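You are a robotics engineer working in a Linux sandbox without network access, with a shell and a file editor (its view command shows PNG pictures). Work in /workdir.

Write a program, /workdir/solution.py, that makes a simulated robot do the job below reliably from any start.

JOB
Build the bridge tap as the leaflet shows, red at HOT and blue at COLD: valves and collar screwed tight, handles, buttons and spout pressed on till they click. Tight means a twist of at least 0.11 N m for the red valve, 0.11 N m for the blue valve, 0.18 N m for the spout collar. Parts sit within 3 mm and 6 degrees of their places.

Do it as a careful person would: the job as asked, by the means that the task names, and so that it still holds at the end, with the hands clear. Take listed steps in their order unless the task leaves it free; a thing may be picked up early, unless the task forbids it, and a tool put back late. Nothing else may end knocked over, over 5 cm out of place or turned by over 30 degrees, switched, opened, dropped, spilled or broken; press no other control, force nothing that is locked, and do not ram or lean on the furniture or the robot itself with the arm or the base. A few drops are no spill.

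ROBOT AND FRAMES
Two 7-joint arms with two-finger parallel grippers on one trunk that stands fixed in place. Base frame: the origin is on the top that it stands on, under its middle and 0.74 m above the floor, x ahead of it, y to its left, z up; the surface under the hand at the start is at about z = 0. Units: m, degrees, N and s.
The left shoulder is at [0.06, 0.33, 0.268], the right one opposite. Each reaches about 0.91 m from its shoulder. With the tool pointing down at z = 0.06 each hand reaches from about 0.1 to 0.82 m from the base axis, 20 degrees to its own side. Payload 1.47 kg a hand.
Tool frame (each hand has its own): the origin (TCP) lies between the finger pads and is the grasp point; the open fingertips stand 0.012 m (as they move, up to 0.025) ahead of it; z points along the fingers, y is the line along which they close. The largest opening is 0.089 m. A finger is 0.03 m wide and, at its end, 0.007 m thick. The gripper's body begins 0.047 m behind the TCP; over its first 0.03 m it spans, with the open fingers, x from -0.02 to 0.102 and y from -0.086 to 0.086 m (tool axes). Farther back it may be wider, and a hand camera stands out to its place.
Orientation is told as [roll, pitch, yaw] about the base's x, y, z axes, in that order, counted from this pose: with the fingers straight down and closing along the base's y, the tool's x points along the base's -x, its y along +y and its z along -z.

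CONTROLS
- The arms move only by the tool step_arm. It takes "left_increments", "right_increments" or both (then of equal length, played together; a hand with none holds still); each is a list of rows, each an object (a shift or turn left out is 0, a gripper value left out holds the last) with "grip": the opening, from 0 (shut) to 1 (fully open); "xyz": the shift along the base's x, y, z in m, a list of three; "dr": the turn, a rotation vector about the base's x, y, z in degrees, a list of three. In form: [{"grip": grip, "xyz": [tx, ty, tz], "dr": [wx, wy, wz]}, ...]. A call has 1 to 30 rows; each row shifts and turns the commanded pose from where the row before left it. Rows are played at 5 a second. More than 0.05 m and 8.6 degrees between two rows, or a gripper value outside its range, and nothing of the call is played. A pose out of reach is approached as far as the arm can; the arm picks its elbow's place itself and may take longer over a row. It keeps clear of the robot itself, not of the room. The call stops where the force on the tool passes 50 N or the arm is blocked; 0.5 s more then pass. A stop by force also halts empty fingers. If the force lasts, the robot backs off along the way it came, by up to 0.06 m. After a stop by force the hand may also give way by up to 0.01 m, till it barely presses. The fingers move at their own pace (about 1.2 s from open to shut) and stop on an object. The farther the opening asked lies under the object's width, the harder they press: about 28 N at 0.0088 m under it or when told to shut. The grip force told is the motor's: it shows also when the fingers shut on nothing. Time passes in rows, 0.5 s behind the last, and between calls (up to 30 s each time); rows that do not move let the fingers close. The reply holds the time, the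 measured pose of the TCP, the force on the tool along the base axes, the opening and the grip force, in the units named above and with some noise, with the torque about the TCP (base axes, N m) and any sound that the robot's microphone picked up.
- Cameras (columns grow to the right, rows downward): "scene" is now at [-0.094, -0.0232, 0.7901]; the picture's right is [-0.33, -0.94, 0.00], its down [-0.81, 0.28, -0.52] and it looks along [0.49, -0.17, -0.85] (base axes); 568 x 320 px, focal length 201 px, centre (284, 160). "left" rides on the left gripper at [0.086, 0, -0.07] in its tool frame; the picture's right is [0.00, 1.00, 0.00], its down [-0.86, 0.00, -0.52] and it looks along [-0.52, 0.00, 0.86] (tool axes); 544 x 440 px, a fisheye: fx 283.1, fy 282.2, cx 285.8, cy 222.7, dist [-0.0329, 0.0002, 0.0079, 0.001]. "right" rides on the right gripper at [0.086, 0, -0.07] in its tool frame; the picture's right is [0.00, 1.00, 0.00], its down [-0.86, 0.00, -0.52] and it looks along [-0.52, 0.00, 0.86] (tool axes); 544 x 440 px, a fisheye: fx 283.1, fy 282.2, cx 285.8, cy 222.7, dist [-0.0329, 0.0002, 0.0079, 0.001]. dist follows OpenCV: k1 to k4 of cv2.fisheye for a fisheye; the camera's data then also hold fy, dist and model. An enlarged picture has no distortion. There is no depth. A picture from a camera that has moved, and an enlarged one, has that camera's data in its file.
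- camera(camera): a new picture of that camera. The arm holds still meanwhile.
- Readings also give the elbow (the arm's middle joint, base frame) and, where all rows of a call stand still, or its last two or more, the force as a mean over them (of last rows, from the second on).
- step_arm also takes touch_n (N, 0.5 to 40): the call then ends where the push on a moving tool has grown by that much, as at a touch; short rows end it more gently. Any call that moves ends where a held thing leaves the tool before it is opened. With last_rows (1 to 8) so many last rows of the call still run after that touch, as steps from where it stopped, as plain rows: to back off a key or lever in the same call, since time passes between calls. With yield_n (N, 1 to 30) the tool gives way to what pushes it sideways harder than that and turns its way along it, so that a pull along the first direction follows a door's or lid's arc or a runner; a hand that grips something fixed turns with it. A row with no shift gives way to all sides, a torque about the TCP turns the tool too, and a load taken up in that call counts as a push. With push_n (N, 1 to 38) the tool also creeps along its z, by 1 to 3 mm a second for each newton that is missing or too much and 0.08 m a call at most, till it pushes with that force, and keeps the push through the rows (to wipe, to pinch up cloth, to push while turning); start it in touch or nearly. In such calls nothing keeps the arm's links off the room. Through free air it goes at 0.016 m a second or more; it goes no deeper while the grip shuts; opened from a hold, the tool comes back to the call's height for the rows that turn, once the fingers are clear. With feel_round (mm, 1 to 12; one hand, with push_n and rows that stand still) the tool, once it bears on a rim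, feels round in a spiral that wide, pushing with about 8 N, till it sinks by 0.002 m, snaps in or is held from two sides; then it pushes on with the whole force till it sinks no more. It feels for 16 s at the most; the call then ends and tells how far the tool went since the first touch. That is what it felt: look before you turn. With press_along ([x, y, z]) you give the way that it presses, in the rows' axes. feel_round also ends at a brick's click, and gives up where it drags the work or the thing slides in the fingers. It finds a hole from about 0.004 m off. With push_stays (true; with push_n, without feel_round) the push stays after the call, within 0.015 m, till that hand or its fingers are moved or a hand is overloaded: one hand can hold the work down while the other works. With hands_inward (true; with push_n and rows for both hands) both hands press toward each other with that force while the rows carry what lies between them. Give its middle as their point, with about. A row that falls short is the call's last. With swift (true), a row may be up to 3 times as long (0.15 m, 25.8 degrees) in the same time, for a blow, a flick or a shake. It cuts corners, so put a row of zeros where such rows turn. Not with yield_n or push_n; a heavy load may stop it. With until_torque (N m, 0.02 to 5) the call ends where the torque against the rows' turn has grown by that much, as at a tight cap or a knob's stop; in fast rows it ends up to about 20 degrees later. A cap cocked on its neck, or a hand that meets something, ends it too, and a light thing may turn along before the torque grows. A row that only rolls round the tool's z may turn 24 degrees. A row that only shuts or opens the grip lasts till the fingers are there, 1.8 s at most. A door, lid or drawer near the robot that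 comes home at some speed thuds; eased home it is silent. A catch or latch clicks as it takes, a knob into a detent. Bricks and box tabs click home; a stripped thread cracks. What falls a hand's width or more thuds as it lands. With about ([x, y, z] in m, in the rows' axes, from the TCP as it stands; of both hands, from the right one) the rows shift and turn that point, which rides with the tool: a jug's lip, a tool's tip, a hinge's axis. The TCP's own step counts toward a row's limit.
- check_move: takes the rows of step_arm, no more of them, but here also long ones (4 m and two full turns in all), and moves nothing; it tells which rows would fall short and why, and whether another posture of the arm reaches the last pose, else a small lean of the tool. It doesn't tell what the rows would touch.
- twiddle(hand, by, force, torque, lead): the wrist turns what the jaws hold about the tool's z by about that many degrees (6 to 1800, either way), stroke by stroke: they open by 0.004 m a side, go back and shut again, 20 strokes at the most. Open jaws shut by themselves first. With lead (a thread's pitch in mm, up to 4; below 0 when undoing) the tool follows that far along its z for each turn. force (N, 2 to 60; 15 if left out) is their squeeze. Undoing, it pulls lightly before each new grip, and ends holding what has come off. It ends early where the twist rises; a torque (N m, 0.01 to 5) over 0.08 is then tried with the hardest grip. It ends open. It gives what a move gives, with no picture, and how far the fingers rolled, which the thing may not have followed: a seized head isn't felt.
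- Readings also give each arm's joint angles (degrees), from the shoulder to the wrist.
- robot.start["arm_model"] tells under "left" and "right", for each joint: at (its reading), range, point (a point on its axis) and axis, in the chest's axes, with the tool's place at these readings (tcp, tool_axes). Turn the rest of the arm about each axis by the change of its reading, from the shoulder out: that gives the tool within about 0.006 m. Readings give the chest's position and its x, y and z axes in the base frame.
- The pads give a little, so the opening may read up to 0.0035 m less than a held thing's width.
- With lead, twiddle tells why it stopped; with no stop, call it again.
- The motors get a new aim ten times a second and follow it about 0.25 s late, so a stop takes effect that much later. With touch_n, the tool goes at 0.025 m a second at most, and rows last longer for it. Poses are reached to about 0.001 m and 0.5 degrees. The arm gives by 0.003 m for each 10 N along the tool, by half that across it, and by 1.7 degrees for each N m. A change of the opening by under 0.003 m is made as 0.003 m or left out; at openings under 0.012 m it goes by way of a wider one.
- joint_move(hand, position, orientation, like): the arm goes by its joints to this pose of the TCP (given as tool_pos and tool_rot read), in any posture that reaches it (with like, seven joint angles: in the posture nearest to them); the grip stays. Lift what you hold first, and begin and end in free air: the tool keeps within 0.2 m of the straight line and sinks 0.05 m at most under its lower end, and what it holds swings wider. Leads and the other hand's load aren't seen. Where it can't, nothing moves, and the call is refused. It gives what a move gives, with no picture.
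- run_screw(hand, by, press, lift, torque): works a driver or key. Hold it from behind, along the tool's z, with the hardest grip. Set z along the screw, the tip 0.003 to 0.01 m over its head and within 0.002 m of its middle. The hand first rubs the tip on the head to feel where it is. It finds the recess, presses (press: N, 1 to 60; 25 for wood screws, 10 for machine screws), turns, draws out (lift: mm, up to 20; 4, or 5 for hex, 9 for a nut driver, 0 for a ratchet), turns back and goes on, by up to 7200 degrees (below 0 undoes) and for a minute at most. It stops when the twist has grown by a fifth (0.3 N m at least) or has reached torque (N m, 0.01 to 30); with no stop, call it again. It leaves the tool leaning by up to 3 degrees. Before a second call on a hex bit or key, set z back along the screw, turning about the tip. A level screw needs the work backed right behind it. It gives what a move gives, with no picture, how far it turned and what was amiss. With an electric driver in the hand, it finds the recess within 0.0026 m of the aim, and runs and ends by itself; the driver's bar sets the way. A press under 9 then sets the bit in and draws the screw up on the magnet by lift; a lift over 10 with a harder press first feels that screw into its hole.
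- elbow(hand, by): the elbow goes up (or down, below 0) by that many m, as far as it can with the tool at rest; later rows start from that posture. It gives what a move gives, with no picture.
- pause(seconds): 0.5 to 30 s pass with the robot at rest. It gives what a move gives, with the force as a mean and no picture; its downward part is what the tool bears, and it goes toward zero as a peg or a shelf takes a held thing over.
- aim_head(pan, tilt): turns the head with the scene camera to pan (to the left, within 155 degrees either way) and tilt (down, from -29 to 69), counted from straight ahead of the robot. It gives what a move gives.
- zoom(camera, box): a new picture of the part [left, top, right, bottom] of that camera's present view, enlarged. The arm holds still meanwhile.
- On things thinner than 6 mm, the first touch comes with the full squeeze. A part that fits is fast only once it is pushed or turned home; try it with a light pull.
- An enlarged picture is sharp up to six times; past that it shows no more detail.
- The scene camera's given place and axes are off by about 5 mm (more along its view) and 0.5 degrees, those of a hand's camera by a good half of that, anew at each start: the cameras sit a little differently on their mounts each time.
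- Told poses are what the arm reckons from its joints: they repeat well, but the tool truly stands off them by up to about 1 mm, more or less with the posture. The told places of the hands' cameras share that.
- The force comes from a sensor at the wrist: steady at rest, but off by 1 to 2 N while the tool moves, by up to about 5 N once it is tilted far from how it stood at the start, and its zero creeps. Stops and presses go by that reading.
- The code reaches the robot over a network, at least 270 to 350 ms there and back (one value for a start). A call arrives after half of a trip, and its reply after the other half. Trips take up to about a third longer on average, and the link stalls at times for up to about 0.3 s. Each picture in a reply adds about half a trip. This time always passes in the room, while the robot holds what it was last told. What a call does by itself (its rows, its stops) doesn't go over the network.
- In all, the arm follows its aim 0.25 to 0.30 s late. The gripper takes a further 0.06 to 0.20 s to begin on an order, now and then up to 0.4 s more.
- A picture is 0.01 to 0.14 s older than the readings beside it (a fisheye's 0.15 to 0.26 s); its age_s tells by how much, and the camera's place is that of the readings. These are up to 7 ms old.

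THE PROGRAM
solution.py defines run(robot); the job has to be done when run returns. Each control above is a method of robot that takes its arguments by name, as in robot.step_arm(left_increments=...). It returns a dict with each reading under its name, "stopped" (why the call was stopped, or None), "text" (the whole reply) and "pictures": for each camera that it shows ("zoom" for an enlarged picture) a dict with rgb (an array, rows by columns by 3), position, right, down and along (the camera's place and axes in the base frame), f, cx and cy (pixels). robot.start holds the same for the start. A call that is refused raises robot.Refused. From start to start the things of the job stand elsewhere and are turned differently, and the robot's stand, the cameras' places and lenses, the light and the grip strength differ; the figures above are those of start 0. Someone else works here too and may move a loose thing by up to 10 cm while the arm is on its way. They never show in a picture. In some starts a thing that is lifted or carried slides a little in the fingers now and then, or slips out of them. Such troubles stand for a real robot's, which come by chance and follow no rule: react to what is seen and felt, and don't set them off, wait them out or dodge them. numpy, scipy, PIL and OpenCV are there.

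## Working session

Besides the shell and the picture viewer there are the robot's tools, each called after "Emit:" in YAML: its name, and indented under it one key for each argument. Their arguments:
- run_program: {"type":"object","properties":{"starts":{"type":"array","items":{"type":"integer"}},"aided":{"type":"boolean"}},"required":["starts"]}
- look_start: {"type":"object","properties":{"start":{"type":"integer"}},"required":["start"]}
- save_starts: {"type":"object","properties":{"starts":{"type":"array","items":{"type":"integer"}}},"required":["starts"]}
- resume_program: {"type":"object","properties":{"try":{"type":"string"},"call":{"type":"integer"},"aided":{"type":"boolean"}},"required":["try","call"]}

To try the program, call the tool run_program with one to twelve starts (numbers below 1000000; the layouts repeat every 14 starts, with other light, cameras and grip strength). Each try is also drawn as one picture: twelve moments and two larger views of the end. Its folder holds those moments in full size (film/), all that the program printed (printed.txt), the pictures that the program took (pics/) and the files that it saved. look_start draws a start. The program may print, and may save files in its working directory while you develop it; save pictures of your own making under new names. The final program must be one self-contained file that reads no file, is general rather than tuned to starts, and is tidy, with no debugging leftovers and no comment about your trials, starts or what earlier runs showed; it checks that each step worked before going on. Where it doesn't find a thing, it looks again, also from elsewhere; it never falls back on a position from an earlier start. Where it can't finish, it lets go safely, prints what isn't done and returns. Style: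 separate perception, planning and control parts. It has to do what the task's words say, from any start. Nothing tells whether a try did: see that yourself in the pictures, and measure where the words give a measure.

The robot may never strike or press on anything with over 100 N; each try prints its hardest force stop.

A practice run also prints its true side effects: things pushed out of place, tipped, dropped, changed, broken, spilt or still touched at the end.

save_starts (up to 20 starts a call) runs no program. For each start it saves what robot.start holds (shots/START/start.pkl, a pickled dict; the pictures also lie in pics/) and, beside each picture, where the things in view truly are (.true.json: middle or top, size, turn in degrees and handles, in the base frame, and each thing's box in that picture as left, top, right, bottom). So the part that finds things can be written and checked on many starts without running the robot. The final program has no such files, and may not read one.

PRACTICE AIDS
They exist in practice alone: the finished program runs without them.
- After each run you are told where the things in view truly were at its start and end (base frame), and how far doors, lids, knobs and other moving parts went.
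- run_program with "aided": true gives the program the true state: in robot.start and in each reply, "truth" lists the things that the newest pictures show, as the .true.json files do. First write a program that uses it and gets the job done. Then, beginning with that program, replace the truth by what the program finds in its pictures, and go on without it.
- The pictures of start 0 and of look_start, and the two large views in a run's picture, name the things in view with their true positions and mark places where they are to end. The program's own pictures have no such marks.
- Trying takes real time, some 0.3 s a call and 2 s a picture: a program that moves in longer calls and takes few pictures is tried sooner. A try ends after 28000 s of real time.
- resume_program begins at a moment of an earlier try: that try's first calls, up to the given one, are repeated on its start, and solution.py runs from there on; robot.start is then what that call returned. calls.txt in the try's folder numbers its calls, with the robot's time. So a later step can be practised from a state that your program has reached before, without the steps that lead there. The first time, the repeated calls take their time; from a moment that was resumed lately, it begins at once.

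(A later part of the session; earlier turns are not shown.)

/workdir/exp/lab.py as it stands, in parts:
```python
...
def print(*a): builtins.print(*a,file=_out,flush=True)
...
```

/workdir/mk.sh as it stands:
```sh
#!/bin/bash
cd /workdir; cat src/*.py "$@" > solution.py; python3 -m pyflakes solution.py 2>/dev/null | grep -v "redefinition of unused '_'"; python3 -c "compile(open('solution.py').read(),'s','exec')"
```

```bash
cd /workdir && tail -n 110 runs/036_start63/calls.txt | awk '{printf "%s:%s:%s ", $1,$2,$4}'; echo; ls runs/036_start63/pics | tail -n 30; sed -n 195,250p src/d_zworld.py; cat exp/debug.py
```

```text
715:1298.7:zoom 716:1303.3:joint_move 717:1304.8:joint_move 718:1305.9:step_arm 719:1307.5:step_arm 720:1307.9:zoom 721:1309.5:step_arm 722:1314.8:step_arm 723:1316.5:step_arm 724:1318.3:step_arm 725:1318.7:zoom 726:1321.6:joint_move 727:1323.8:joint_move 728:1324.9:step_arm 729:1326.4:step_arm 730:1326.8:zoom 731:1328.5:step_arm 732:1328.9:zoom 733:1330.5:step_arm 734:1333.3:step_arm 735:1334.8:step_arm 736:1337.4:step_arm 737:1338.8:step_arm 738:1340.3:step_arm 739:1341.8:step_arm 740:1343.3:step_arm 741:1344.8:step_arm 742:1346.3:step_arm 743:1347.8:step_arm 744:1349.3:step_arm 745:1350.8:step_arm 746:1352.4:step_arm 747:1353.9:step_arm 748:1355.4:step_arm 749:1356.8:step_arm 750:1358.3:step_arm 751:1360.2:step_arm 752:1362.0:step_arm 753:1363.5:step_arm 754:1365.6:step_arm 755:1367.5:step_arm 756:1367.9:zoom 757:1370.5:step_arm 758:1373.2:joint_move 759:1374.3:step_arm 760:1374.7:zoom 761:1387.6:step_arm 762:1389.5:step_arm 763:1391.0:joint_move 764:1392.1:step_arm 765:1394.0:step_arm 766:1394.4:zoom 767:1407.4:step_arm 768:1408.9:joint_move 769:1410.0:step_arm 770:1410.4:zoom 771:1425.4:step_arm 772:1427.3:step_arm 773:1428.8:joint_move 774:1429.8:step_arm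 775:1431.7:step_arm 776:1432.1:zoom 777:1449.6:step_arm 778:1451.0:joint_move 779:1452.1:step_arm 780:1452.5:zoom 781:1475.4:step_arm 782:1477.4:step_arm 783:1479.3:joint_move 784:1480.3:step_arm 785:1482.3:step_arm 786:1482.7:zoom 787:1502.9:step_arm 788:1504.6:joint_move 789:1505.7:step_arm 790:1506.1:zoom 791:1521.6:step_arm 792:1523.5:step_arm 793:1525.0:joint_move 794:1526.1:step_arm 795:1528.0:step_arm 796:1528.5:zoom 797:1542.6:step_arm 798:1544.0:joint_move 799:1545.1:step_arm 800:1545.5:zoom 801:1562.2:step_arm 802:1564.1:step_arm 803:1565.5:joint_move 804:1566.6:step_arm 805:1568.5:step_arm 806:1569.0:zoom 807:1583.8:step_arm 808:1585.1:joint_move 809:1586.2:step_arm 810:1586.5:zoom 811:1600.0:step_arm 812:1602.6:step_arm 813:1604.0:step_arm 814:1605.5:step_arm 815:1607.0:step_arm 816:1608.5:step_arm 817:1610.0:step_arm 818:1611.5:step_arm 819:1613.1:step_arm 820:1614.7:step_arm 821:1616.1:step_arm 822:1616.5:zoom 823:1634.8:joint_move 824:1635.9:step_arm 
798_zoom.json
798_zoom.png
800_zoom.json
800_zoom.png
824_zoom.json
824_zoom.png
828_zoom.json
828_zoom.png
835_zoom.json
835_zoom.png
839_zoom.json
839_zoom.png
845_zoom.json
845_zoom.png
849_zoom.json
849_zoom.png
856_zoom.json
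856_zoom.png
860_zoom.json
860_zoom.png
866_zoom.json
866_zoom.png
870_zoom.json
870_zoom.png
877_zoom.json
877_zoom.png
881_zoom.json
881_zoom.png
893_zoom.json
893_zoom.png
            fits.append((sharp - 10 * np.linalg.norm((T - frame)[:3, 3]), share, T))
        _, share, T = max(fits, key=lambda found: found[0])
        if share <= 0.4:
            return 0.0, share
        pivot, step = pose(frame[:3, 3]), difference(T, frame)
        motion = nudged(pivot, step * (1, 1, 0, 0, 0, 1)) @ inverse(pivot)
        for thing in self.built:
            thing.place = motion @ thing.place
        return step[2], share

    def on_seat(self, view, seat, rise):
        """The part as a close view shows it on its seat, upright or askew; None if it is not seen there."""
        leans = [np.radians(lean) * level(way) for lean in (9, 18, 27) for way in range(0, 360, 30)]
        thing, support = self.best_on_seat(view, seat, rise, [np.zeros(3)])
        bare = self.bareness(view, seat, rise)
        if max(support, bare) < 0.5:
            askew, better = self.best_on_seat(view, seat, rise, leans)
            if better > max(support + 0.1, 0.42):
                thing, support = askew, better
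        return thing if support > np.clip(bare, 0.3, 0.55) else None

    def bareness(self, view, seat, rise):
        """How well a view bears out the edges of the tap that a part on its seat would hide."""
        screens = [(thing.kind.shape, raised(thing.place, rise)) for thing in self.built]
        place, support = self.seat_pose(seat, seat.rest + rise), []
        for screen in screens:
            trace = Trace(view, *screen, screens, place, most=2000)
            trace.keep(seat.kind.shape.hides(trace.points, apply(inverse(place), view.eye)))
            support += list(trace.support(place, 0.0006)) if len(trace) else []
        return np.mean(support) if len(support) >= 10 else 0.0

    def best_on_seat(self, view, seat, rise, leans):
        shape, period, screens = seat.kind.shape, seat.kind.period, [thing.screen for thing in self.built]
        mouth, best = self.seat_pose(seat, seat.mouth + rise), (0.0, self.seat_pose(seat, seat.rest))
        turns = range(0, period, 15) if period < 360 else range(-45, 46, 15)
        slides = np.arange(-3, 4) * MM
        twists = np.radians(np.arange(-6, 7, 6 if period < 360 else 2) if period else [0])
        depths = np.arange(seat.mouth - seat.home, -0.004, -0.006)
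        for lean, turn, depth in itertools.product(leans, turns or [0], depths):
            T = nudged(mouth, np.r_[0, 0, 0, lean]) @ pose(-UP * depth, spin(UP, turn))
            trace = Trace(view, shape, T, screens, most=150)
            if len(trace) >= 10:
                steps = [np.outer(step, T[:3, 2]).ravel() for step in itertools.product(slides, twists)]
                poses = nudged(T, np.array(steps))
                support = trace.support(poses, 0.0006).mean(1)
                best = max(best, (support.max(), poses[support.argmax()]), key=lambda found: found[0])
        T, slack = best[1], 1 if len(leans) == 1 else 4
        for _ in range(2):
            trace = Trace(view, shape, T, screens)
            place = freed(T, np.diag((0.0003 * slack, 0.0003 * slack, 0.002)),
                          [(slack, 0, 0), (0, slack, 0)] + [UP * 3] * (period > 0))
            T = fit([trace], *place, (0.0015, 0.001, 0.0006))[0]
        return Thing(seat.kind, raised(T, -rise)), float(trace.support(T, 0.0006).mean()) if len(trace) else 0.0




# ---- development logging (not part of the final program) ----
import pickle, time, builtins, traceback
np.set_printoptions(precision=4, suppress=True, linewidth=220)
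_out = open('out.txt', 'w'); _D = dict(views=[], events=[], link=None, zooms=0)
def _log(*a): builtins.print('%6.1f' % (_D['link'].readings['t'] if _D['link'] else 0), *a, file=_out, flush=True)
def _mm(v): return '[' + ' '.join('%.1f' % (1000 * x) for x in np.ravel(v)) + ']'
def _step(a, b): d = difference(a, b); return _mm(d[:3]) + '[' + ' '.join('%.1f' % x for x in np.degrees(d[3:])) + ']'
def _pack(t): return (t.kind.name, t.place.copy(), t.trust)
def _state(w): return dict(table=(w.table.place, w.table.half), tap=w.tap and _pack(w.tap), leaflet=w.leaflet and _pack(w.leaflet), hot=w.hot, loose=[_pack(t) for t in w.loose], mounted={SEATS.index(s): _pack(t) for s, t in w.mounted.items()}, fallen=[k.name for k in w.fallen])
def _event(kind, **k): _D['events'].append(dict(kind=kind, t=_D['link'].readings['t'], **k))
def _wrap(owner, name):
    def deco(f):
        old = getattr(owner, name) if owner else globals()[name]
        new = lambda *a, **k: f(old, *a, **k)
        setattr(owner, name, new) if owner else globals().__setitem__(name, new)
    return deco
def _hwm():
    except Exception as e: return str(e)
_calls = open('moves.txt', 'w')
@_wrap(Link, 'call')
def _(old, s, name, **k):
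    _D['link'] = s; _D['n'] = _D.get('n', 0) + 1
    try: r = old(s, name, **k)
    except Refusal as e: _log('REFUSED', str(e)[:200]); raise
    if name == 'zoom': _D['zooms'] += 1
    elif name == 'camera': pass
    else:
        h = k.get('hand') or ('left' if 'left_increments' in k else 'right'); rows = k.get(h + '_increments')
        builtins.print(_D['n'], r['t'], name[:4], h[0], (len(rows), {a: np.round(b, 4).tolist() for a, b in rows[0].items()}) if rows else np.round(k.get('like', [])), {a: b for a, b in k.items() if a in ('touch_n', 'until_torque', 'feel_round', 'push_n')} or '', '|', r[h + '_tool_pos'], r[h + '_tool_rot'], 'lag', _step(next(x for x in s.hands if x.side == h).tool, next(x for x in s.hands if x.side == h).target), 'F', r[h + '_contact_force'], 'M', r[h + '_moment'], r[h + '_finger_gap'], r[h + '_grasp_force'], np.round(r[h + '_joint angles']), r.get('heard') or '', (r['stopped'] or '')[:150], file=_calls, flush=True)
        if r.get('heard'): _log('   heard', r['heard'], 'F', r[h + '_contact_force'])
        if r['stopped'] and not any(w in r['stopped'] for w in ('as was asked', 'push on')): _log('   stopped', _D['n'], r['stopped'][:170])
    return r
@_wrap(Hand, 'zoom')
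def _(old, s, *a):
    v = old(s, *a); v.id = _D['zooms']
    _D['views'].append(dict(id=v.id, f=v.f, cx=v.centre[0] + .5, cy=v.centre[1] + .5, camera=v.camera, body=v.body, tool=v.screens[0][1], gap=s.gap, hand=s.side, t=s.link.readings['t'])); return v
@_wrap(None, 'stitched')
def _(old, views): v = old(views); v.id = tuple(x.id for x in views); return v
@_wrap(None, 'true_mount')
def _(old, mount, shots): m, share = old(mount, shots); _log('mount', _step(m, mount), '%.2f' % share); return m, share
@_wrap(World, 'find_fixtures')
def _(old, w, views): old(w, views); _log('fixtures', w.tap and (_mm(w.tap.place[:2, 3]), round(heading(w.tap.place[:3, 0]), 1), w.hot), w.leaflet and _mm(w.leaflet.place[:2, 3]))
@_wrap(World, 'update')
def _(old, w, view):
    _event('update', view=view.id, world=_state(w)); t = time.process_time(); won = old(w, view)
    _log(' view', view.id, '%.1fs' % (time.process_time() - t), ', '.join('%s%s %.2f' % (t.kind.name.replace('index ', '').replace('swan neck ', ''), '' if usual(t) else '(fallen)', t.trust) for t in won), '| missing', [k.name for k in w.missing()] or ''); return won
@_wrap(None, 'in_fingers')
def _(old, view, thing, tool):
    _event('held', view=view.id, thing=_pack(thing)); new, share = old(view, thing, tool)
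    _log('  held', view.id, _step(inverse(tool) @ new.place, inverse(tool) @ thing.place), '%.2f' % share); return new, share
@_wrap(World, 'align')
def _(old, w, view, seat, screens=()):
    _event('align', view=view.id, world=_state(w), seat=SEATS.index(seat), screens=[p for _, p in screens]); a = w.seat_pose(seat, 0); rise, share = old(w, view, seat, screens)
    _log('  align', view.id, _mm((w.seat_pose(seat, 0) - a)[:2, 3]), '->', _mm(w.seat_pose(seat, 0)[:2, 3]), 'yaw %.2f rise %.1f share %.2f' % (heading(w.tap.place[:3, 0]), rise * 1000, share)); return rise, share
@_wrap(World, 'on_seat')
def _(old, w, view, seat, rise):
    _event('on_seat', view=view.id, world=_state(w), seat=SEATS.index(seat), rise=rise); _D['sup'] = []; t = old(w, view, seat, rise)
    _log('  on_seat', view.id, _step(t.place, w.seat_pose(seat, seat.home)) if t else None, ' '.join('%.2f' % s for s in _D['sup'])); return t
@_wrap(World, 'best_on_seat')
def _(old, *a): t, s = old(*a); _D['sup'].append(s); return t, s
@_wrap(World, 'bareness')
def _(old, *a): s = old(*a); _D['sup'].append(s); return s
@_wrap(Step, 'do')
def _(old, f): _D['world'] = f.world; _D['seat'] = f.seat; _log('=====', f.seat.name, 'call', _D['n'], _hwm()); return old(f)
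@_wrap(Step, 'choose')
def _(old, f, thing, *a):
    t = time.process_time(); h, tr, d = old(f, thing, *a)
    if h is None: _log(' NO PLAN', _mm(thing.middle), '%.1fs' % (time.process_time() - t))
    else: _log(' plan', _mm(thing.middle), 'tilt %.0f' % angle(thing.place[:3, 2], UP), h.side, 'direct' if d else 'RELAY>%.0f' % angle(tr.goals[0, :3, 2], UP), 'cost %.1f gap %.1f lean %.0f/%.0f' % (tr.cost, tr.gap * 1000, angle((thing.place @ tr.grasp)[:3, 2], -UP), angle(tr.grasp[:3, 2], -UP)), '%.1fs' % (time.process_time() - t))
    return h, tr, d
@_wrap(Porter, 'found_again')
def _(old, f, h, thing):
    seen = old(f, h, thing); seen or _log(' NOT THERE'); return seen
@_wrap(Porter, 'as_planned')
def _(old, f, h, seen, thing, tr):
    ok = old(f, h, seen, thing, tr); _log(' again' if ok else ' NOT AS PLANNED', _step(seen.place, thing.place)); return ok
@_wrap(Porter, 'pick')
def _(old, f, h, thing, tr): old(f, h, thing, tr); _log(' picked gap', h.gap, h.reading('grasp_force'))
@_wrap(World, 'read_labels')
def _(old, w, views): old(w, views); _log('labels', w.hot)
@_wrap(Hand, 'lower')
def _(old, h, depth):
    z, a, n = h.force, h.held.place[:3, 3], _D['n']; ok = old(h, depth); b = h.held.place[:3, 3]; c = (h.tool @ h.mount)[:3, 3]
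    _log(' lower' if ok else ' STUCK', h.side[0], 'steps', _D['n'] - n - 1, 'foot', _mm(b), 'off', _mm((b - _D['world'].seat_pose(_D['seat'], _D['seat'].carried)[:3, 3]) @ spin(UP, heading(b - c))), 'F', np.round((h.force - z) @ spin(UP, heading(b - c)), 1)); return ok
@_wrap(Hand, 'press')
def _(old, h, zero):
    n, a = h.link.clicks, h.tool[:3, 3]; ok = old(h, zero); _log(' pressed' if h.link.clicks > n else ' NO CLICK' if ok else ' NO TOUCH', 'from z', _mm(a[2]), 'by', _mm(h.tool[:3, 3] - a)); return ok
@_wrap(Hand, 'swing')
def _(old, h, q):
    ok = old(h, q)
    if not ok: _log('STRAYED', h.side, np.round(q), np.round(h.joints))
    return ok
@_wrap(Space, 'route')
def _(old, s, a, b, rng):
    t = time.process_time(); way = old(s, a, b, rng); t = time.process_time() - t
    if way is None or t > 3: _log('NOWAY' if way is None else ' slow route', np.round(a), np.round(b), '%.1fs' % t, s.clearance(np.array([a, b])))
    return way
@_wrap(Step, 'stroke')
def _(old, f, h, stroke):
    went = old(f, h, stroke)
    if f.tight: _log(' tight after %.0f' % f.screwed, 'M', h.reading('moment'), 'F', h.force, h.gap, h.side)
    return went
@_wrap(Porter, 'recover')
def _(old, f):
    import sys; e = sys.exc_info(); _log('TROUBLE', e[1], [x.name for x in traceback.extract_tb(e[2]) if x.name not in ('_', '<lambda>')], 'call', _D['n']); _D['troubles'] = _D.get('troubles', 0) + 1
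    if _D['troubles'] > 12: raise SystemError('too many troubles')
    return old(f)
@_wrap(World, 'reconsider')
def _(old, w, views, thing):
    _event('reconsider', view=tuple(v.id for v in views), world=_state(w), thing=_pack(thing)); t = time.process_time(); new = old(w, views, thing)
    _log(' reconsider', [v.id for v in views], thing.kind.name, 'tilt %.0f' % angle(thing.place[:3, 2], UP), '->', new and ('tilt %.0f' % angle(new.place[:3, 2], UP), _mm(new.middle), '%.2f' % new.trust), '%.1fs' % (time.process_time() - t)); return new
@_wrap(Porter, 'drag')
def _(old, f, thing): _log(' DRAG', _mm(thing.middle)); old(f, thing)
@_wrap(Hand, 'let_go')
def _(old, h, gap):
    t = h.held; low = apply(t.place, t.kind.shape.cloud)[:, 2].min()
    if low < 0.05: _log(' let go', _mm(t.middle), 'tilt %.0f lowest %.1f' % (angle(t.place[:3, 2], UP), low * 1000))
    return old(h, gap)
_run = run
def run(robot):
    try: _run(robot)
    except Exception: _log(traceback.format_exc()); builtins.print('CRASH', traceback.format_exc()[-300:])
    finally:
        _log('END troubles', _D.get('troubles', 0), 'MB', _hwm(), 'cpu %.0f' % time.process_time()); pickle.dump(dict(views=_D['views'], events=_D['events']), open('log.pkl', 'wb'))
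```

```bash
cd /workdir && python3 - <<'E'
import cv2, numpy as np
ids=[800,824,828,835,839,845,849,856,860,866,870,877,881,893]
ims=[]
for i in ids[:12]:
    im=cv2.imread(f'runs/036_start63/pics/{i}_zoom.png'); print(im.shape, end=' ')
    im=cv2.resize(im,(400,400),interpolation=cv2.INTER_AREA); cv2.putText(im,str(i),(5,20),0,0.7,(0,255,255),2); ims.append(im)
cv2.imwrite('m.png',np.vstack([np.hstack(ims[k:k+4]) for k in range(0,12,4)]))
E
cat exp/resume.py; cat rp.py | head -60
```

```text
(544, 544, 3) (544, 544, 3) (544, 544, 3) (544, 544, 3) (544, 544, 3) (544, 544, 3) (544, 544, 3) (544, 544, 3) (544, 544, 3) (544, 544, 3) (544, 544, 3) (544, 544, 3) 

# ---- practice harness: goes on from a moment of an earlier try ----
import types
def _resumed(robot):
    name, index, clicked = RESUME
    d = pickle.load(open('/workdir/runs/%s/log.pkl' % name, 'rb')); now = dict(robot.start)
    start = pickle.load(open('/workdir/shots/%d/start.pkl' % int(name.split('start')[1]), 'rb'))
    class Proxy:
        def __getattr__(s, a): return start if a == 'start' else getattr(robot, a)
    crew = Crew(Proxy()); crew.link.readings.update(now); _D['link'] = crew.link; _D['n'] = 0
    for h in crew.hands:
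        v = [v for v in d['views'] if v['hand'] == h.side and v['t'] <= now['t']][-1]
        h.mount, h.target = inverse(v['tool']) @ v['camera'], h.tool; crew.calibrated.add(h)
    s = [e for e in d['events'] if 'world' in e and e['t'] <= now['t'] + 0.5][-1]['world']; w = crew.world
    kinds = {k.name: k for k in BLOCKS + PARTS + (TAP, LEAFLET)}; th = lambda p: Thing(kinds[p[0]], p[1].copy(), p[2])
    w.tap, w.leaflet, w.hot, w.loose = th(s['tap']), th(s['leaflet']), s['hot'], [th(p) for p in s['loose']]
    w.mounted = {SEATS[k]: th(p) for k, p in s['mounted'].items()}; w.fallen = {kinds[n] for n in s['fallen']}
    step = Step(Porter(crew), SEATS[index]); step.handled = True; crew.link.clicks += clicked
    w.unsure = [Thing(step.kind, w.seat_pose(step.seat, step.seat.rest))]
    try: step.do(); print('done')
    except Trouble as t: print('Stopped', t)
    for h in crew.hands: crew.park(h)
_run = _resumed
"""offline replay of a run's views"""
import glob,pickle,numpy as np,cv2,sys,os,re
from PIL import Image
from dev import *
S=load()
KINDS={k.name:k for k in S.BLOCKS+S.PARTS+(S.TAP,S.LEAFLET)}
class Run:
    def __init__(s,name):
        s.dir=sorted(glob.glob('/workdir/runs/*%s'%name))[-1] if not os.path.isdir('/workdir/runs/'+name) else '/workdir/runs/'+name
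        d=pickle.load(open(s.dir+'/log.pkl','rb')); s.meta={v['id']:v for v in d['views']}; s.events=d['events']
        s.pics=sorted(glob.glob(s.dir+'/pics/*_zoom.png'),key=lambda f:int(os.path.basename(f).split('_')[0]))
    def rgb(s,i):
        f=s.dir+'/v%03d.jpg'%i
        return np.array(Image.open(f if os.path.exists(f) else s.pics[i-1]).convert('RGB'))
    def view(s,i):
        if isinstance(i,tuple): return S.stitched([s.view(k) for k in i])
        m=s.meta[i]
        v=S.View(dict(rgb=s.rgb(i),f=m['f'],cx=m['cx'],cy=m['cy']),m['camera'],m['body'],[(S.fingers_shape(m['gap']),m['tool'])]); v.id=i
        return v
    def event(s,kind,view):
        return next(e for e in s.events if e['kind']==kind and (e['view']==view or isinstance(e['view'],tuple) and view in e['view']))
def thing(p): return S.Thing(KINDS[p[0]],p[1].copy(),p[2])
def world(d):
    w=S.World(S.Table(d['table'][0],*(2*d['table'][1]))); w.tap=d['tap'] and thing(d['tap']); w.leaflet=d['leaflet'] and thing(d['leaflet']); w.hot=d['hot']
    w.loose=[thing(p) for p in d['loose']]; w.mounted={S.SEATS[k]:thing(p) for k,p in d['mounted'].items()}; w.fallen={KINDS[n] for n in d['fallen']}
    return w
def montage(ims,cols,out='m.png',size=544):
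    ims=[cv2.resize(i,(size,size),interpolation=cv2.INTER_AREA) if i.shape[:2]!=(size,size) else i for i in ims]
    while len(ims)%cols: ims.append(np.zeros_like(ims[0]))
    cv2.imwrite(out,np.vstack([np.hstack(ims[k:k+cols]) for k in range(0,len(ims),cols)]))
def show(r,i,overlay=True):
    ev=[e for e in r.events if e['view']==i or isinstance(e['view'],tuple) and i in e['view']]
    v=r.view(ev[0]['view'] if ev else i); im=draw(S,v,[],gamma=0.8); held=[]
    for e in ev if overlay else []:
        if e['kind']=='held':
            t,sh=S.in_fingers(v,thing(e['thing']),v.screens[0][1]); held=[t.screen]; draw(S,v,[t.screen],col=(255,255,0),im=im)
        if e['kind']=='align':
            w=world(e['world']); seat=S.SEATS[e['seat']]; sc=[(seat.kind.shape,p) for p in e['screens']]
            z,_=w.align(v,seat,sc); bb=[(t.kind.shape,S.raised(t.place,z)) for t in w.built]; draw(S,v,bb,bb+sc,im=im)
        if e['kind']=='on_seat':
            w=world(e['world']); t=w.on_seat(v,S.SEATS[e['seat']],e['rise']); draw(S,v,[t.screen] if t else [],[x.screen for x in w.built],col=(255,0,255),im=im)
        if e['kind']=='update':
            w=world(e['world']); draw(S,v,[t.screen for t in w.loose],col=(0,0,255),im=im); won=w.update(v); draw(S,v,[t.screen for t in won+w.fixed],im=im)
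    cv2.putText(im,str(i),(5,20),0,0.7,(0,255,255),2)
    return im
if __name__=='__main__':
    a=sys.argv[1:]; plain='-p' in a; a=[x for x in a if x!='-p']; ims=[]
    for x in a:
        if not x.isdigit(): r=Run(x)
        else: ims.append(show(r,int(x),not plain))
    montage(ims,min(3,len(ims)) if len(ims)!=4 else 2)
```

View /workdir/m.png

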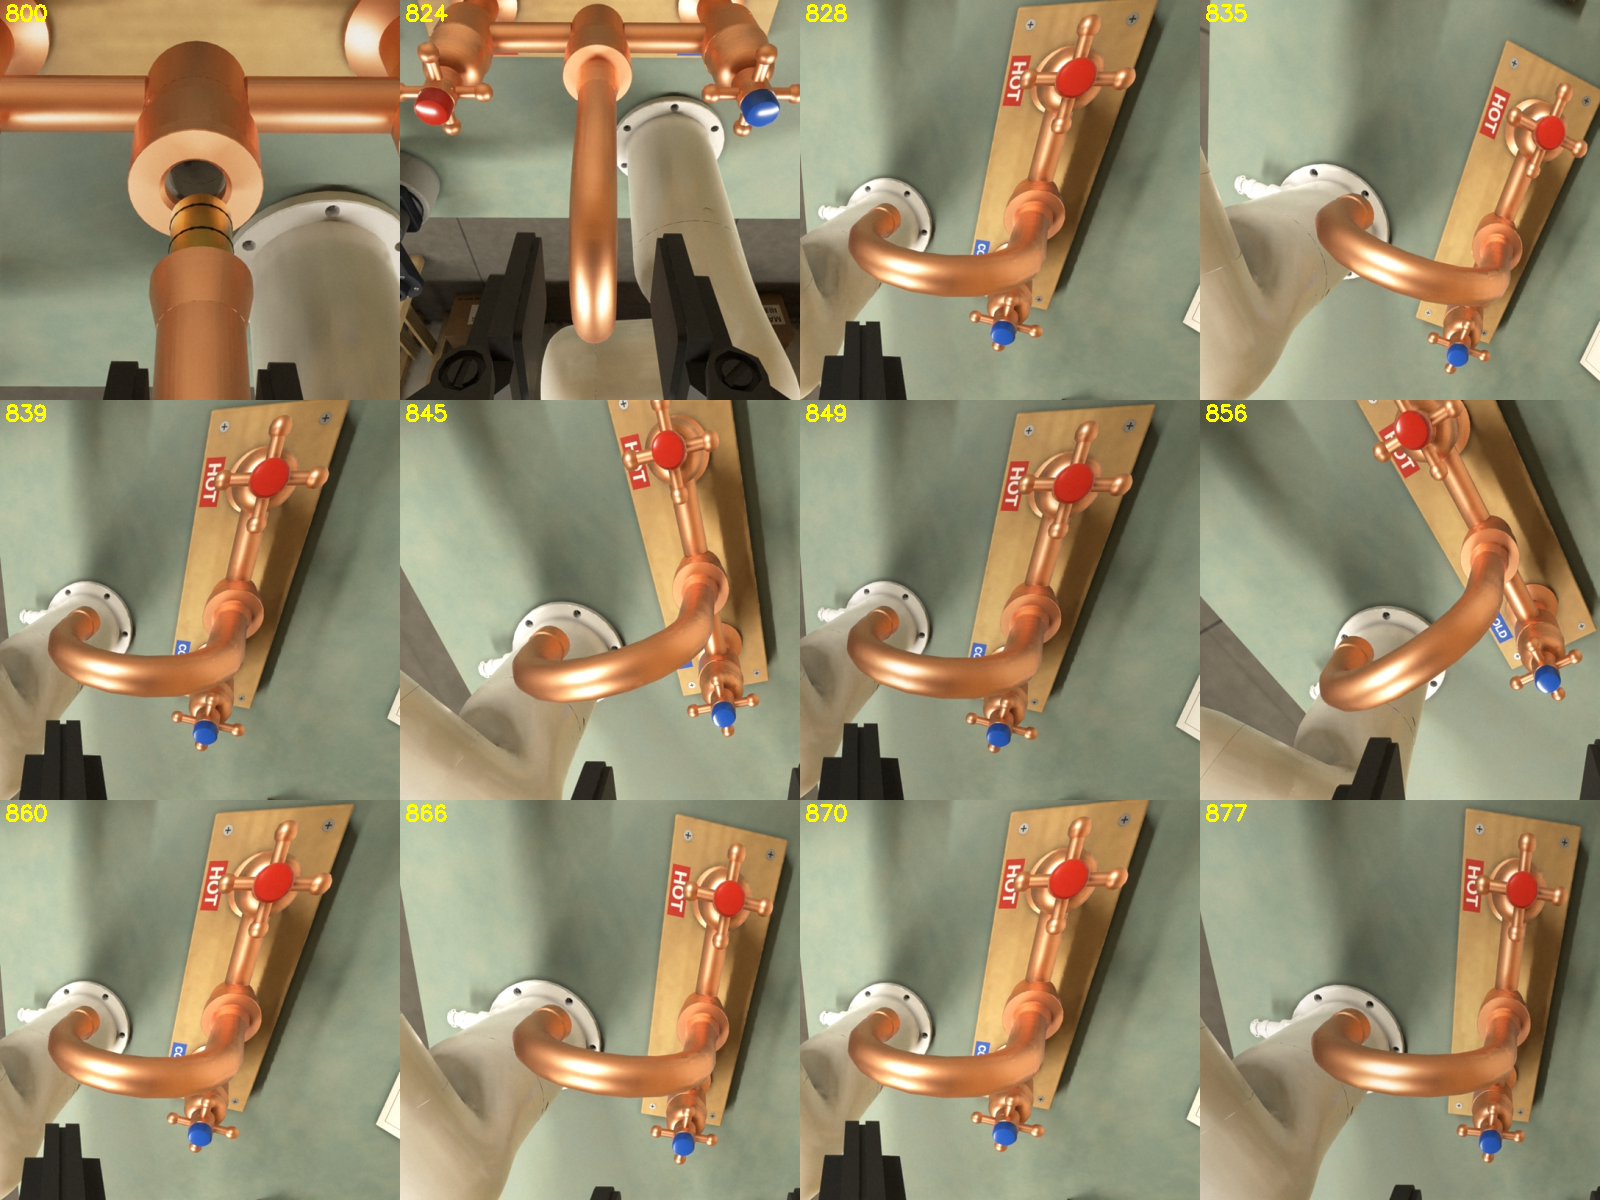

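```bash
cd /workdir && ./mk.sh exp/debug.py && cat lg.sh
```

```text
#!/bin/bash
# lg.sh run_start [pattern to keep] : compact log
grep -E "${2:-=====|TROUBLE|STUCK|lower|plan|NOT |NO CLICK|tight|STRAYED|NOWAY|REFUSED|stopped|END|Error}" /workdir/runs/$1/out.txt | sed "s/  */ /g;s/'//g;s/, /,/g" | cut -c1-${W:-170}
```

Emit:
run_program:
  starts: [63,62,66]
  aided: false

```text
start 63: the program ran to its end; ended at 1473 s after 821 calls; force stops 0; side effects: none; picture: runs/037_start63/film.png
truly, at the start (base frame, m): valve shroud middle [0.128, -0.615, 0.016], turned 63.0 degrees; valve shroud middle [0.086, -0.458, 0.016], turned 165.0 degrees; nylon bush middle [0.381, -0.43, 0.013], turned -54.0 degrees; red valve middle [0.128, -0.072, 0.012], turned -173.0 degrees; cross handle middle [0.171, 0.145, 0.011], turned 37.0 degrees; red index button middle [0.275, -0.01, 0.008], turned 16.0 degrees; blue valve middle [0.146, -0.001, 0.012], turned -18.0 degrees; cross handle middle [0.278, 0.1, 0.011], turned -9.0 degrees; blue index button middle [0.313, -0.022, 0.008], turned 179.0 degrees; spout collar middle [0.292, -0.445, 0.013], turned -168.0 degrees; swan neck spout middle [0.371, -0.635, 0.092], turned -3.0 degrees; leaflet middle [0.487, -0.167, 0.133], turned -84.0 degrees; valve block middle [0.2, 0.0, 0.01], turned -90.0 degrees
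truly, at the end (base frame, m): valve shroud middle [0.23, -0.161, 0.131], turned 167.0 degrees; valve shroud middle [0.231, -0.34, 0.131], turned -95.0 degrees; nylon bush middle [0.231, -0.25, 0.127], turned 4.0 degrees; red valve middle [0.23, -0.16, 0.128], turned 0.0 degrees; cross handle middle [0.23, -0.16, 0.161], turned 0.0 degrees; red index button middle [0.23, -0.16, 0.175], turned -5.0 degrees; blue valve middle [0.23, -0.34, 0.128], turned -40.0 degrees; cross handle middle [0.23, -0.34, 0.161], turned 180.0 degrees; blue index button middle [0.23, -0.34, 0.175], turned 39.0 degrees; spout collar middle [0.23, -0.25, 0.133], turned -104.0 degrees; swan neck spout middle [0.181, -0.25, 0.199], turned -90.0 degrees; leaflet middle [0.487, -0.167, 0.133], turned -84.0 degrees
The tap is built.

start 62: the program ran to its end; ended at 1336 s after 742 calls; force stops 0; side effects: none; picture: runs/037_start62/film.png
truly, at the start (base frame, m): valve shroud middle [0.207, -0.257, 0.016], turned -38.0 degrees; valve shroud middle [0.351, -0.069, 0.016], turned 45.0 degrees; nylon bush middle [0.253, -0.468, 0.013], turned 16.0 degrees; red valve middle [0.08, 0.135, 0.012], turned 32.0 degrees; cross handle middle [0.209, 0.378, 0.011], turned 112.0 degrees; red index button middle [0.322, 0.192, 0.008], turned 164.0 degrees; blue valve middle [0.053, 0.221, 0.012], turned -68.0 degrees; cross handle middle [0.35, 0.389, 0.011], turned 128.0 degrees; blue index button middle [0.353, 0.233, 0.008], turned -3.0 degrees; spout collar middle [0.323, -0.227, 0.013], turned 165.0 degrees; swan neck spout middle [0.384, -0.395, 0.092], turned 37.0 degrees; leaflet middle [0.502, 0.052, 0.133], turned -87.0 degrees; spout block middle [0.371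, -0.377, 0.02], turned 37.0 degrees; valve block middle [0.118, 0.174, 0.01], turned -76.0 degrees
truly, at the end (base frame, m): valve shroud middle [0.23, 0.04, 0.131], turned 103.0 degrees; valve shroud middle [0.231, -0.139, 0.131], turned 25.0 degrees; nylon bush middle [0.23, -0.05, 0.127], turned 35.0 degrees; red valve middle [0.23, 0.04, 0.128], turned -120.0 degrees; cross handle middle [0.23, -0.14, 0.161], turned -90.0 degrees; red index button middle [0.23, 0.04, 0.175], turned 141.0 degrees; blue valve middle [0.23, -0.14, 0.128], turned 93.0 degrees; cross handle middle [0.23, 0.04, 0.161], turned 89.0 degrees; blue index button middle [0.23, -0.14, 0.175], turned -2.0 degrees; spout collar middle [0.23, -0.05, 0.133], turned -171.0 degrees; swan neck spout middle [0.181, -0.048, 0.199], turned -92.0 degrees
Setback with the blue valve at COLD: the right hand fell short.
The tap is built.

start 66: the program ran to its end; ended at 1119 s after 640 calls; force stops 0; side effects: none; picture: runs/037_start66/film.png
truly, at the start (base frame, m): valve shroud middle [0.161, -0.06, 0.016], turned 126.0 degrees; valve shroud middle [0.346, -0.181, 0.016], turned -164.0 degrees; nylon bush middle [0.155, -0.212, 0.013], turned -19.0 degrees; red valve middle [0.141, 0.142, 0.012], turned -26.0 degrees; cross handle middle [0.29, 0.396, 0.011], turned 110.0 degrees; red index button middle [0.141, 0.004, 0.008], turned 96.0 degrees; blue valve middle [0.275, 0.291, 0.012], turned 28.0 degrees; cross handle middle [0.407, 0.347, 0.011], turned 66.0 degrees; blue index button middle [0.354, 0.252, 0.008], turned -123.0 degrees; spout collar middle [0.199, -0.324, 0.013], turned -38.0 degrees; swan neck spout middle [0.356, -0.465, 0.092],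 turned 14.0 degrees; leaflet middle [0.556, -0.026, 0.133], turned -101.0 degrees; valve block middle [0.259, 0.223, 0.01], turned -67.0 degrees
truly, at the end (base frame, m): valve shroud middle [0.23, -0.14, 0.131], turned 107.0 degrees; valve shroud middle [0.23, 0.041, 0.131], turned -145.0 degrees; nylon bush middle [0.23, -0.05, 0.127], turned -37.0 degrees; red valve middle [0.23, 0.04, 0.128], turned -134.0 degrees; cross handle middle [0.23, 0.04, 0.161], turned 0.0 degrees; red index button middle [0.23, 0.04, 0.175], turned 115.0 degrees; blue valve middle [0.23, -0.14, 0.128], turned -64.0 degrees; cross handle middle [0.23, -0.14, 0.161], turned 0.0 degrees; blue index button middle [0.23, -0.14, 0.175], turned 180.0 degrees; spout collar middle [0.23, -0.05, 0.133], turned -94.0 degrees; swan neck spout middle [0.181, -0.05, 0.199], turned -90.0 degrees
The tap is built.
```

```bash
cd /workdir; grep -A40 "===== swan" runs/037_start63/out.txt | cut -c1-170 | tail -22; echo; grep -B8 -A8 "TROUBLE" runs/037_start62/out.txt | cut -c1-200; for s in 62 66; do echo; grep -A40 "===== swan" runs/037_start$s/out.txt | grep -E "align|on_seat|lower|press|CLICK" | cut -c1-170; done
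```

```text
1336.2  view 96 0.5s spout 1.62 | missing 
1336.2  plan [372.2 -635.1 92.7] tilt 1 right direct cost 1.2 gap 34.0 lean 14/15 5.4s
1348.5  view 97 0.6s spout 1.68 | missing 
1348.5  again [-0.5 2.0 0.1][1.2 -0.2 0.0]
1359.7   held 98 [1.2 -0.4 -0.4][0.2 0.7 -0.1] 0.90
1359.7  picked gap 0.022 27.7
1368.0   held 99 [-0.1 0.1 0.3][-0.1 -0.1 0.0] 0.90
1368.0   align 99 [-1.6 -1.7] -> [229.9 -251.9] yaw -0.16 rise -1.0 share 0.70
1370.5   held 100 [0.4 -0.0 -0.6][0.0 0.1 -0.0] 0.87
1370.5   align 100 [-0.3 0.1] -> [229.6 -251.8] yaw -0.18 rise -1.0 share 0.68
1392.8  lower r steps 11 foot [229.8 -250.1 117.0] off [-0.2 -1.7 0.5] F [0.5 0.8 8.5]
1412.3  NO CLICK from z [214.3] by [0.1 -0.3 -7.5]
1421.1   align 101 [0.2 0.8] -> [229.7 -251.0] yaw -0.17 rise -0.9 share 0.66
1421.1   on_seat 101 [-0.0 -0.1 2.2][-0.3 -0.8 -0.9] 0.72 0.16
1428.4   align 102 [0.1 -0.2] -> [229.8 -251.2] yaw -0.18 rise -0.9 share 0.66
1428.4   on_seat 102 [-0.0 -0.0 0.8][-0.3 -0.5 -0.5] 0.57 0.07
1444.5    heard snap F [-6.5, -0.9, 30.7]
1446.0  pressed from z [306.2] by [0.1 -0.1 -1.0]
1447.5   align 103 [-0.2 0.0] -> [229.6 -251.2] yaw -0.18 rise -1.1 share 0.64
1447.5   on_seat 103 [0.0 -0.0 -0.1][-0.0 0.2 -0.5] 0.59 0.06
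1447.5 NOWAY [ 17. -44.   0. 131.   9. 117. -70.] [-115.  -15.    0.  105.    0.   88.    0.] 18.8s [0.0222 0.03  ]
1473.1 END troubles 0 MB [690, 203] cpu 177

 272.9  tight after 1083 M [ 0.06 -0.01  0.3 ] F [ 0.8  4.  -0.3] 0.0242 right
 276.9   align 26 [1.2 -0.4] -> [231.2 39.2] yaw -0.26 rise -0.6 share 0.71
 276.9   on_seat 26 [-0.0 -0.0 0.6][0.0 0.1 0.0] 0.74 0.22
 276.9 ===== blue valve at COLD call 156 [623, 158]
 285.1  view 27 1.1s valve block 1.73, blue valve 1.64 | missing 
 285.1  plan [53.6 221.5 12.0] tilt 91 right direct cost 3.6 gap 34.8 lean 31/60 8.9s
 307.3  view 28 0.9s blue valve 1.57 | missing 
 307.3  again [1.0 -1.5 -0.6][-0.5 1.3 0.3]
 312.5 TROUBLE the right hand fell short ['do', 'bring', 'pick', 'creep'] call 169
 335.0  view 29 0.9s valve block 1.71, blue valve 1.63 | missing 
 335.0  plan [53.2 221.4 12.0] tilt 90 left direct cost 6.0 gap 39.8 lean 61/30 6.0s
 351.4  slow route [-49. -15.  -1. 105.  -0.  88.   0.] [148.   6. -15. 150. -14.  84. 155.] 3.7s [0.03 0.03]
 370.7  view 30 1.2s valve block 0.46, blue valve 1.53 | missing 
 370.7  again [0.5 0.1 0.5][0.3 -0.8 -0.0]
 380.9   held 31 [-1.9 -0.6 -0.0][1.0 -0.0 0.2] 0.78
 380.9  picked gap 0.025 27.7
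 398.6   held 32 [-0.2 -0.1 0.1][0.2 -0.4 0.1] 0.74

1279.3   align 97 [0.8 0.3] -> [232.0 -49.2] yaw -0.27 rise -0.9 share 0.49
1281.7   align 98 [-0.1 -0.1] -> [231.9 -49.4] yaw -0.27 rise -1.2 share 0.48
1300.0  lower l steps 8 foot [232.2 -50.1 117.3] off [-0.4 0.8 0.8] F [-0.1  0.3  6.7]
1318.2  pressed from z [269.5] by [0.5 0.4 -4.5]
1327.0   align 99 [-0.2 0.1] -> [231.6 -49.2] yaw -0.28 rise -1.1 share 0.63
1327.0   on_seat 99 [-0.0 -0.1 0.3][-0.1 0.3 -2.3] 0.76 0.13

1074.9   align 92 [-0.4 -0.8] -> [231.1 -50.2] yaw 0.04 rise -0.3 share 0.42
1077.2   align 93 [0.3 -0.0] -> [231.4 -50.2] yaw 0.03 rise 0.3 share 0.50
1086.1  lower r steps 2 foot [231.5 -49.7 117.8] off [-0.1 -0.5 1.3] F [ 0.1 -0.1  2.7]
1100.6  pressed from z [214.2] by [-0.8 0.0 -1.6]
1110.0   align 94 [-0.1 -0.2] -> [231.3 -50.4] yaw 0.03 rise -0.6 share 0.68
1110.0   on_seat 94 [-0.0 -0.0 0.5][0.0 0.1 -0.2] 0.71 0.12
```

```bash
cd /workdir && sed -n 160,204p src/d_zworld.py; sed -n '/^class Trace/,/^def /p' src/c_vision.py; sed -n '/^def fit/,/^def [a-z_]*(.*finger/p' src/c_vision.py
```

```text
        self.loose = won + [old for old in kept if not any(overlap(old, new) for new in won)]
        return won

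    def reconsider(self, views, thing):
        """Puts in the place of a thing that may have fallen what close views make of it; gives that, or None.

        It takes views from several sides to tell how the thing rests: a single one only tells where.
        """
        self.loose = [other for other in self.loose if other.kind is not thing.kind or not overlap(other, thing)]
        evidences, new = [Evidence(view, self.table, self.things) for view in views if self.learn_ground(view)], None
        if len(views) > 1 and evidences:
            new = examined(evidences, thing)
        elif evidences:
            new = snapped(evidences[0], thing)
            new = Thing(new.kind, new.place, thing.trust) if rate(evidences[0], new).fair else None
        self.loose += [new] if new else []
        return new

    def align(self, view, seat, screens=()):
        """Moves the tap, and what is on it, to where a close view of a seat shows it.

        Gives by how much higher it seems in this view, and the share of its edges that agree.
        """
        frame, screens = self.seat_pose(seat, seat.mouth), [thing.screen for thing in self.things] + list(screens)
        traces = [Trace(view, *thing.screen, screens, frame, 400 if thing is self.tap else 150) for thing in self.built]
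        traces = [trace for trace in traces if len(trace)]
        count, fits = sum(map(len, traces)), []
        if count < 25:
            return 0.0, 0.0
        for height in (-2, 0, 2):
            steps = np.array(list(itertools.product(range(-5, 6), range(-5, 6), [height], [0], [0], [0]))) * MM
            T = best_supported(traces, nudged(frame, steps), 0.0006, 10 * np.linalg.norm(steps, axis=1) * count)
            for reaches in ((0.002, 0.0012, 0.0008), (0.0008, 0.0005), (0.0005, 0.0004)):
                T, share = fit(traces, *freed(T, np.diag((0.004, 0.004, 0.0015)), np.diag((0.2, 0.2, 0.07))), reaches)
            sharp = sum(trace.support(T, 0.0002).sum() for trace in traces) / count
            fits.append((sharp - 10 * np.linalg.norm((T - frame)[:3, 3]), share, T))
        _, share, T = max(fits, key=lambda found: found[0])
        if share <= 0.4:
            return 0.0, share
        pivot, step = pose(frame[:3, 3]), difference(T, frame)
        motion = nudged(pivot, step * (1, 1, 0, 0, 0, 1)) @ inverse(pivot)
        for thing in self.built:
            thing.place = motion @ thing.place
        return step[2], share

class Trace:
    """The edges that a shape at a pose makes in a view, kept in a frame that can then be moved."""

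    def __init__(self, view, shape, T, screens=(), frame=None, most=300):
        sight = apply(inverse(T), view.eye) - shape.points
        left, right = (shape.left * sight).sum(1) > 0, (shape.right * sight).sum(1) > 0
        index = np.flatnonzero((left != right) | (shape.sharp & left))
        index = index[view.shows(view.project(apply(T, shape.points[index])))]
        index = index[::1 + len(index) // (2 * most)]
        index = index[unhidden(view, apply(T, shape.points[index]), ((shape, T), *screens))]
        local = np.eye(4) if frame is None else inverse(frame) @ T
        self.view, self.scale = view, view.scale(apply(T, shape.middle))
        self.points, self.tangents = apply(local, shape.points[index]), shape.tangents[index] @ local[:3, :3].T

    def __len__(self):
        return len(self.points)

    def keep(self, chosen):
        self.points, self.tangents = self.points[chosen], self.tangents[chosen]
        return self

    def pixels(self, T):
        return self.view.project(apply(T, self.points))

    def drawn(self, T):
        """The pixels of the edges and their normals there, for one pose of the frame or for many."""
        pixels = self.pixels(T)
        along = unit(self.view.project(apply(T, self.points + self.tangents * 1e-4)) - pixels)
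        return pixels, along[..., ::-1] * (-1, 1)

    def support(self, T, blur):
        """How well the picture's edges, blurred by a length, bear out each point: 0 to 1."""
        pixels, normals = self.drawn(T)
        slope = self.view.read(self.view.slope(blur * self.scale), pixels)
        across = (slope[..., 0, :] * normals[..., :1] + slope[..., 1, :] * normals[..., 1:]) ** 2
        along = (slope[..., 0, :] * normals[..., 1:] - slope[..., 1, :] * normals[..., :1]) ** 2
        return across.sum(-1) / (across.sum(-1) + 4 * along.sum(-1) + 0.01)

    def nearest_edges(self, T, reach):
        """For each point the offset (pixels) of the likeliest edge within reach, and its weight."""
        pixels, normals = self.drawn(T)
        offsets = np.arange(-np.ceil(reach) - 2, np.ceil(reach) + 3)
        line, along = pixels[:, None] + normals[:, None] * offsets[:, None], normals[:, None, ::-1] * (1, -1)
        tones = sum(self.view.sample(self.view.tones, line + along * s) for s in (-1.2, 0, 1.2)) / 3
        strength = np.linalg.norm(tones[:, 2:] - tones[:, :-2], axis=2)
        before, middle, after = strength[:, :-2], strength[:, 1:-1], strength[:, 2:]
        merit = np.where((middle >= before) & (middle > after), middle / (middle + 0.06), 0)
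        best = (merit * np.exp(-0.7 * (offsets[2:-2] / reach) ** 2)).argmax(1)
        a, b, c, merit = (values[np.arange(len(best)), best] for values in (before, middle, after, merit))
        fraction = np.clip(0.5 * (a - c) / np.minimum(a - 2 * b + c, -1e-9), -0.5, 0.5)
        return offsets[2:-2][best] + fraction, np.where(b > 0.018, merit, 0)


def best_supported(traces, poses, blur, penalties=0.0):
def fit(traces, place, count, reaches):
    """Moves the traces' frame till they lie on edges; gives its pose and the share of points that do.

    place turns count numbers into a pose; each number is expected to stay within about 1.
    """
    traces, numbers, share = [trace for trace in traces if len(trace)], np.zeros(count), 0.0
    for reach in reaches if traces else ():
        T, rows = place(numbers), []
        moved = [place(numbers + step) for step in np.eye(count) * 0.01]
        for trace in traces:
            span = max(2.0, reach * trace.scale)
            pixels, normals = trace.drawn(T)
            slopes = ((trace.pixels(np.array(moved)) - pixels) * normals).sum(2).T / 0.01
            rows.append((*trace.nearest_edges(T, span), slopes, np.full(len(trace), span / 3)))
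        offsets, merits, J, spread = (np.concatenate(column) for column in zip(*rows))
        step = np.zeros(count)
        for _ in range(6):
            weights = merits / (1 + ((offsets - J @ step) / spread) ** 2) ** 2 / (4 * spread) ** 2
            step = np.linalg.solve(J.T * weights @ J + np.eye(count), J.T * weights @ offsets - numbers)
        numbers = numbers + step
        share = float(np.mean((np.abs(offsets - J @ step) < 1.5 * spread) & (merits > 0.3)))
    return place(numbers), share


def freed(T, shifts=(), turns=(), about=(0, 0, 0)):
    """A place function for fit: T may shift along vectors and turn by rotation vectors (degrees) about a point."""
    steps = np.array([np.r_[v, 0, 0, 0] for v in shifts] + [np.r_[0, 0, 0, np.radians(v)] for v in turns])
    pivot = pose(about)
    return (lambda numbers: nudged(T @ pivot, numbers @ steps) @ inverse(pivot)), len(steps)


def finger_trace(picture, mount, gap):
    """The outline of the fingertips against what is behind them, in the tool frame."""
    view, shape = View(picture, mount), fingers_shape(gap)
    trace = Trace(view, shape, np.eye(4), most=600)
    pixels, normals = trace.drawn(np.eye(4))
    covered = view.read(silhouette(view, shape, np.eye(4)), pixels[:, None] + normals[:, None] * [[-2.5], [2.5]])
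    return trace.keep((covered[:, 0] != covered[:, 1]) & (trace.points[:, 2] > fingertip(gap) - 0.024))


def true_mount(mount, shots):
    """Where a camera truly sits on its hand, from pictures of the fingers and their openings."""
    traces, axes = [finger_trace(picture, mount, gap) for picture, gap in shots], mount[:3, :3].T
    shifts = np.array(list(itertools.product(range(-8, 9), range(-8, 9), range(-18, 19, 2)))) * MM @ axes
    T = best_supported(traces, np.array([pose(shift) for shift in shifts]), 0.0006)
    T, share = fit(traces, *freed(T, axes * 0.004, axes * 0.25, mount[:3, 3]), (0.003, 0.002, 0.001, 0.0006, 0.0004))
    return inverse(T) @ mount, share
```

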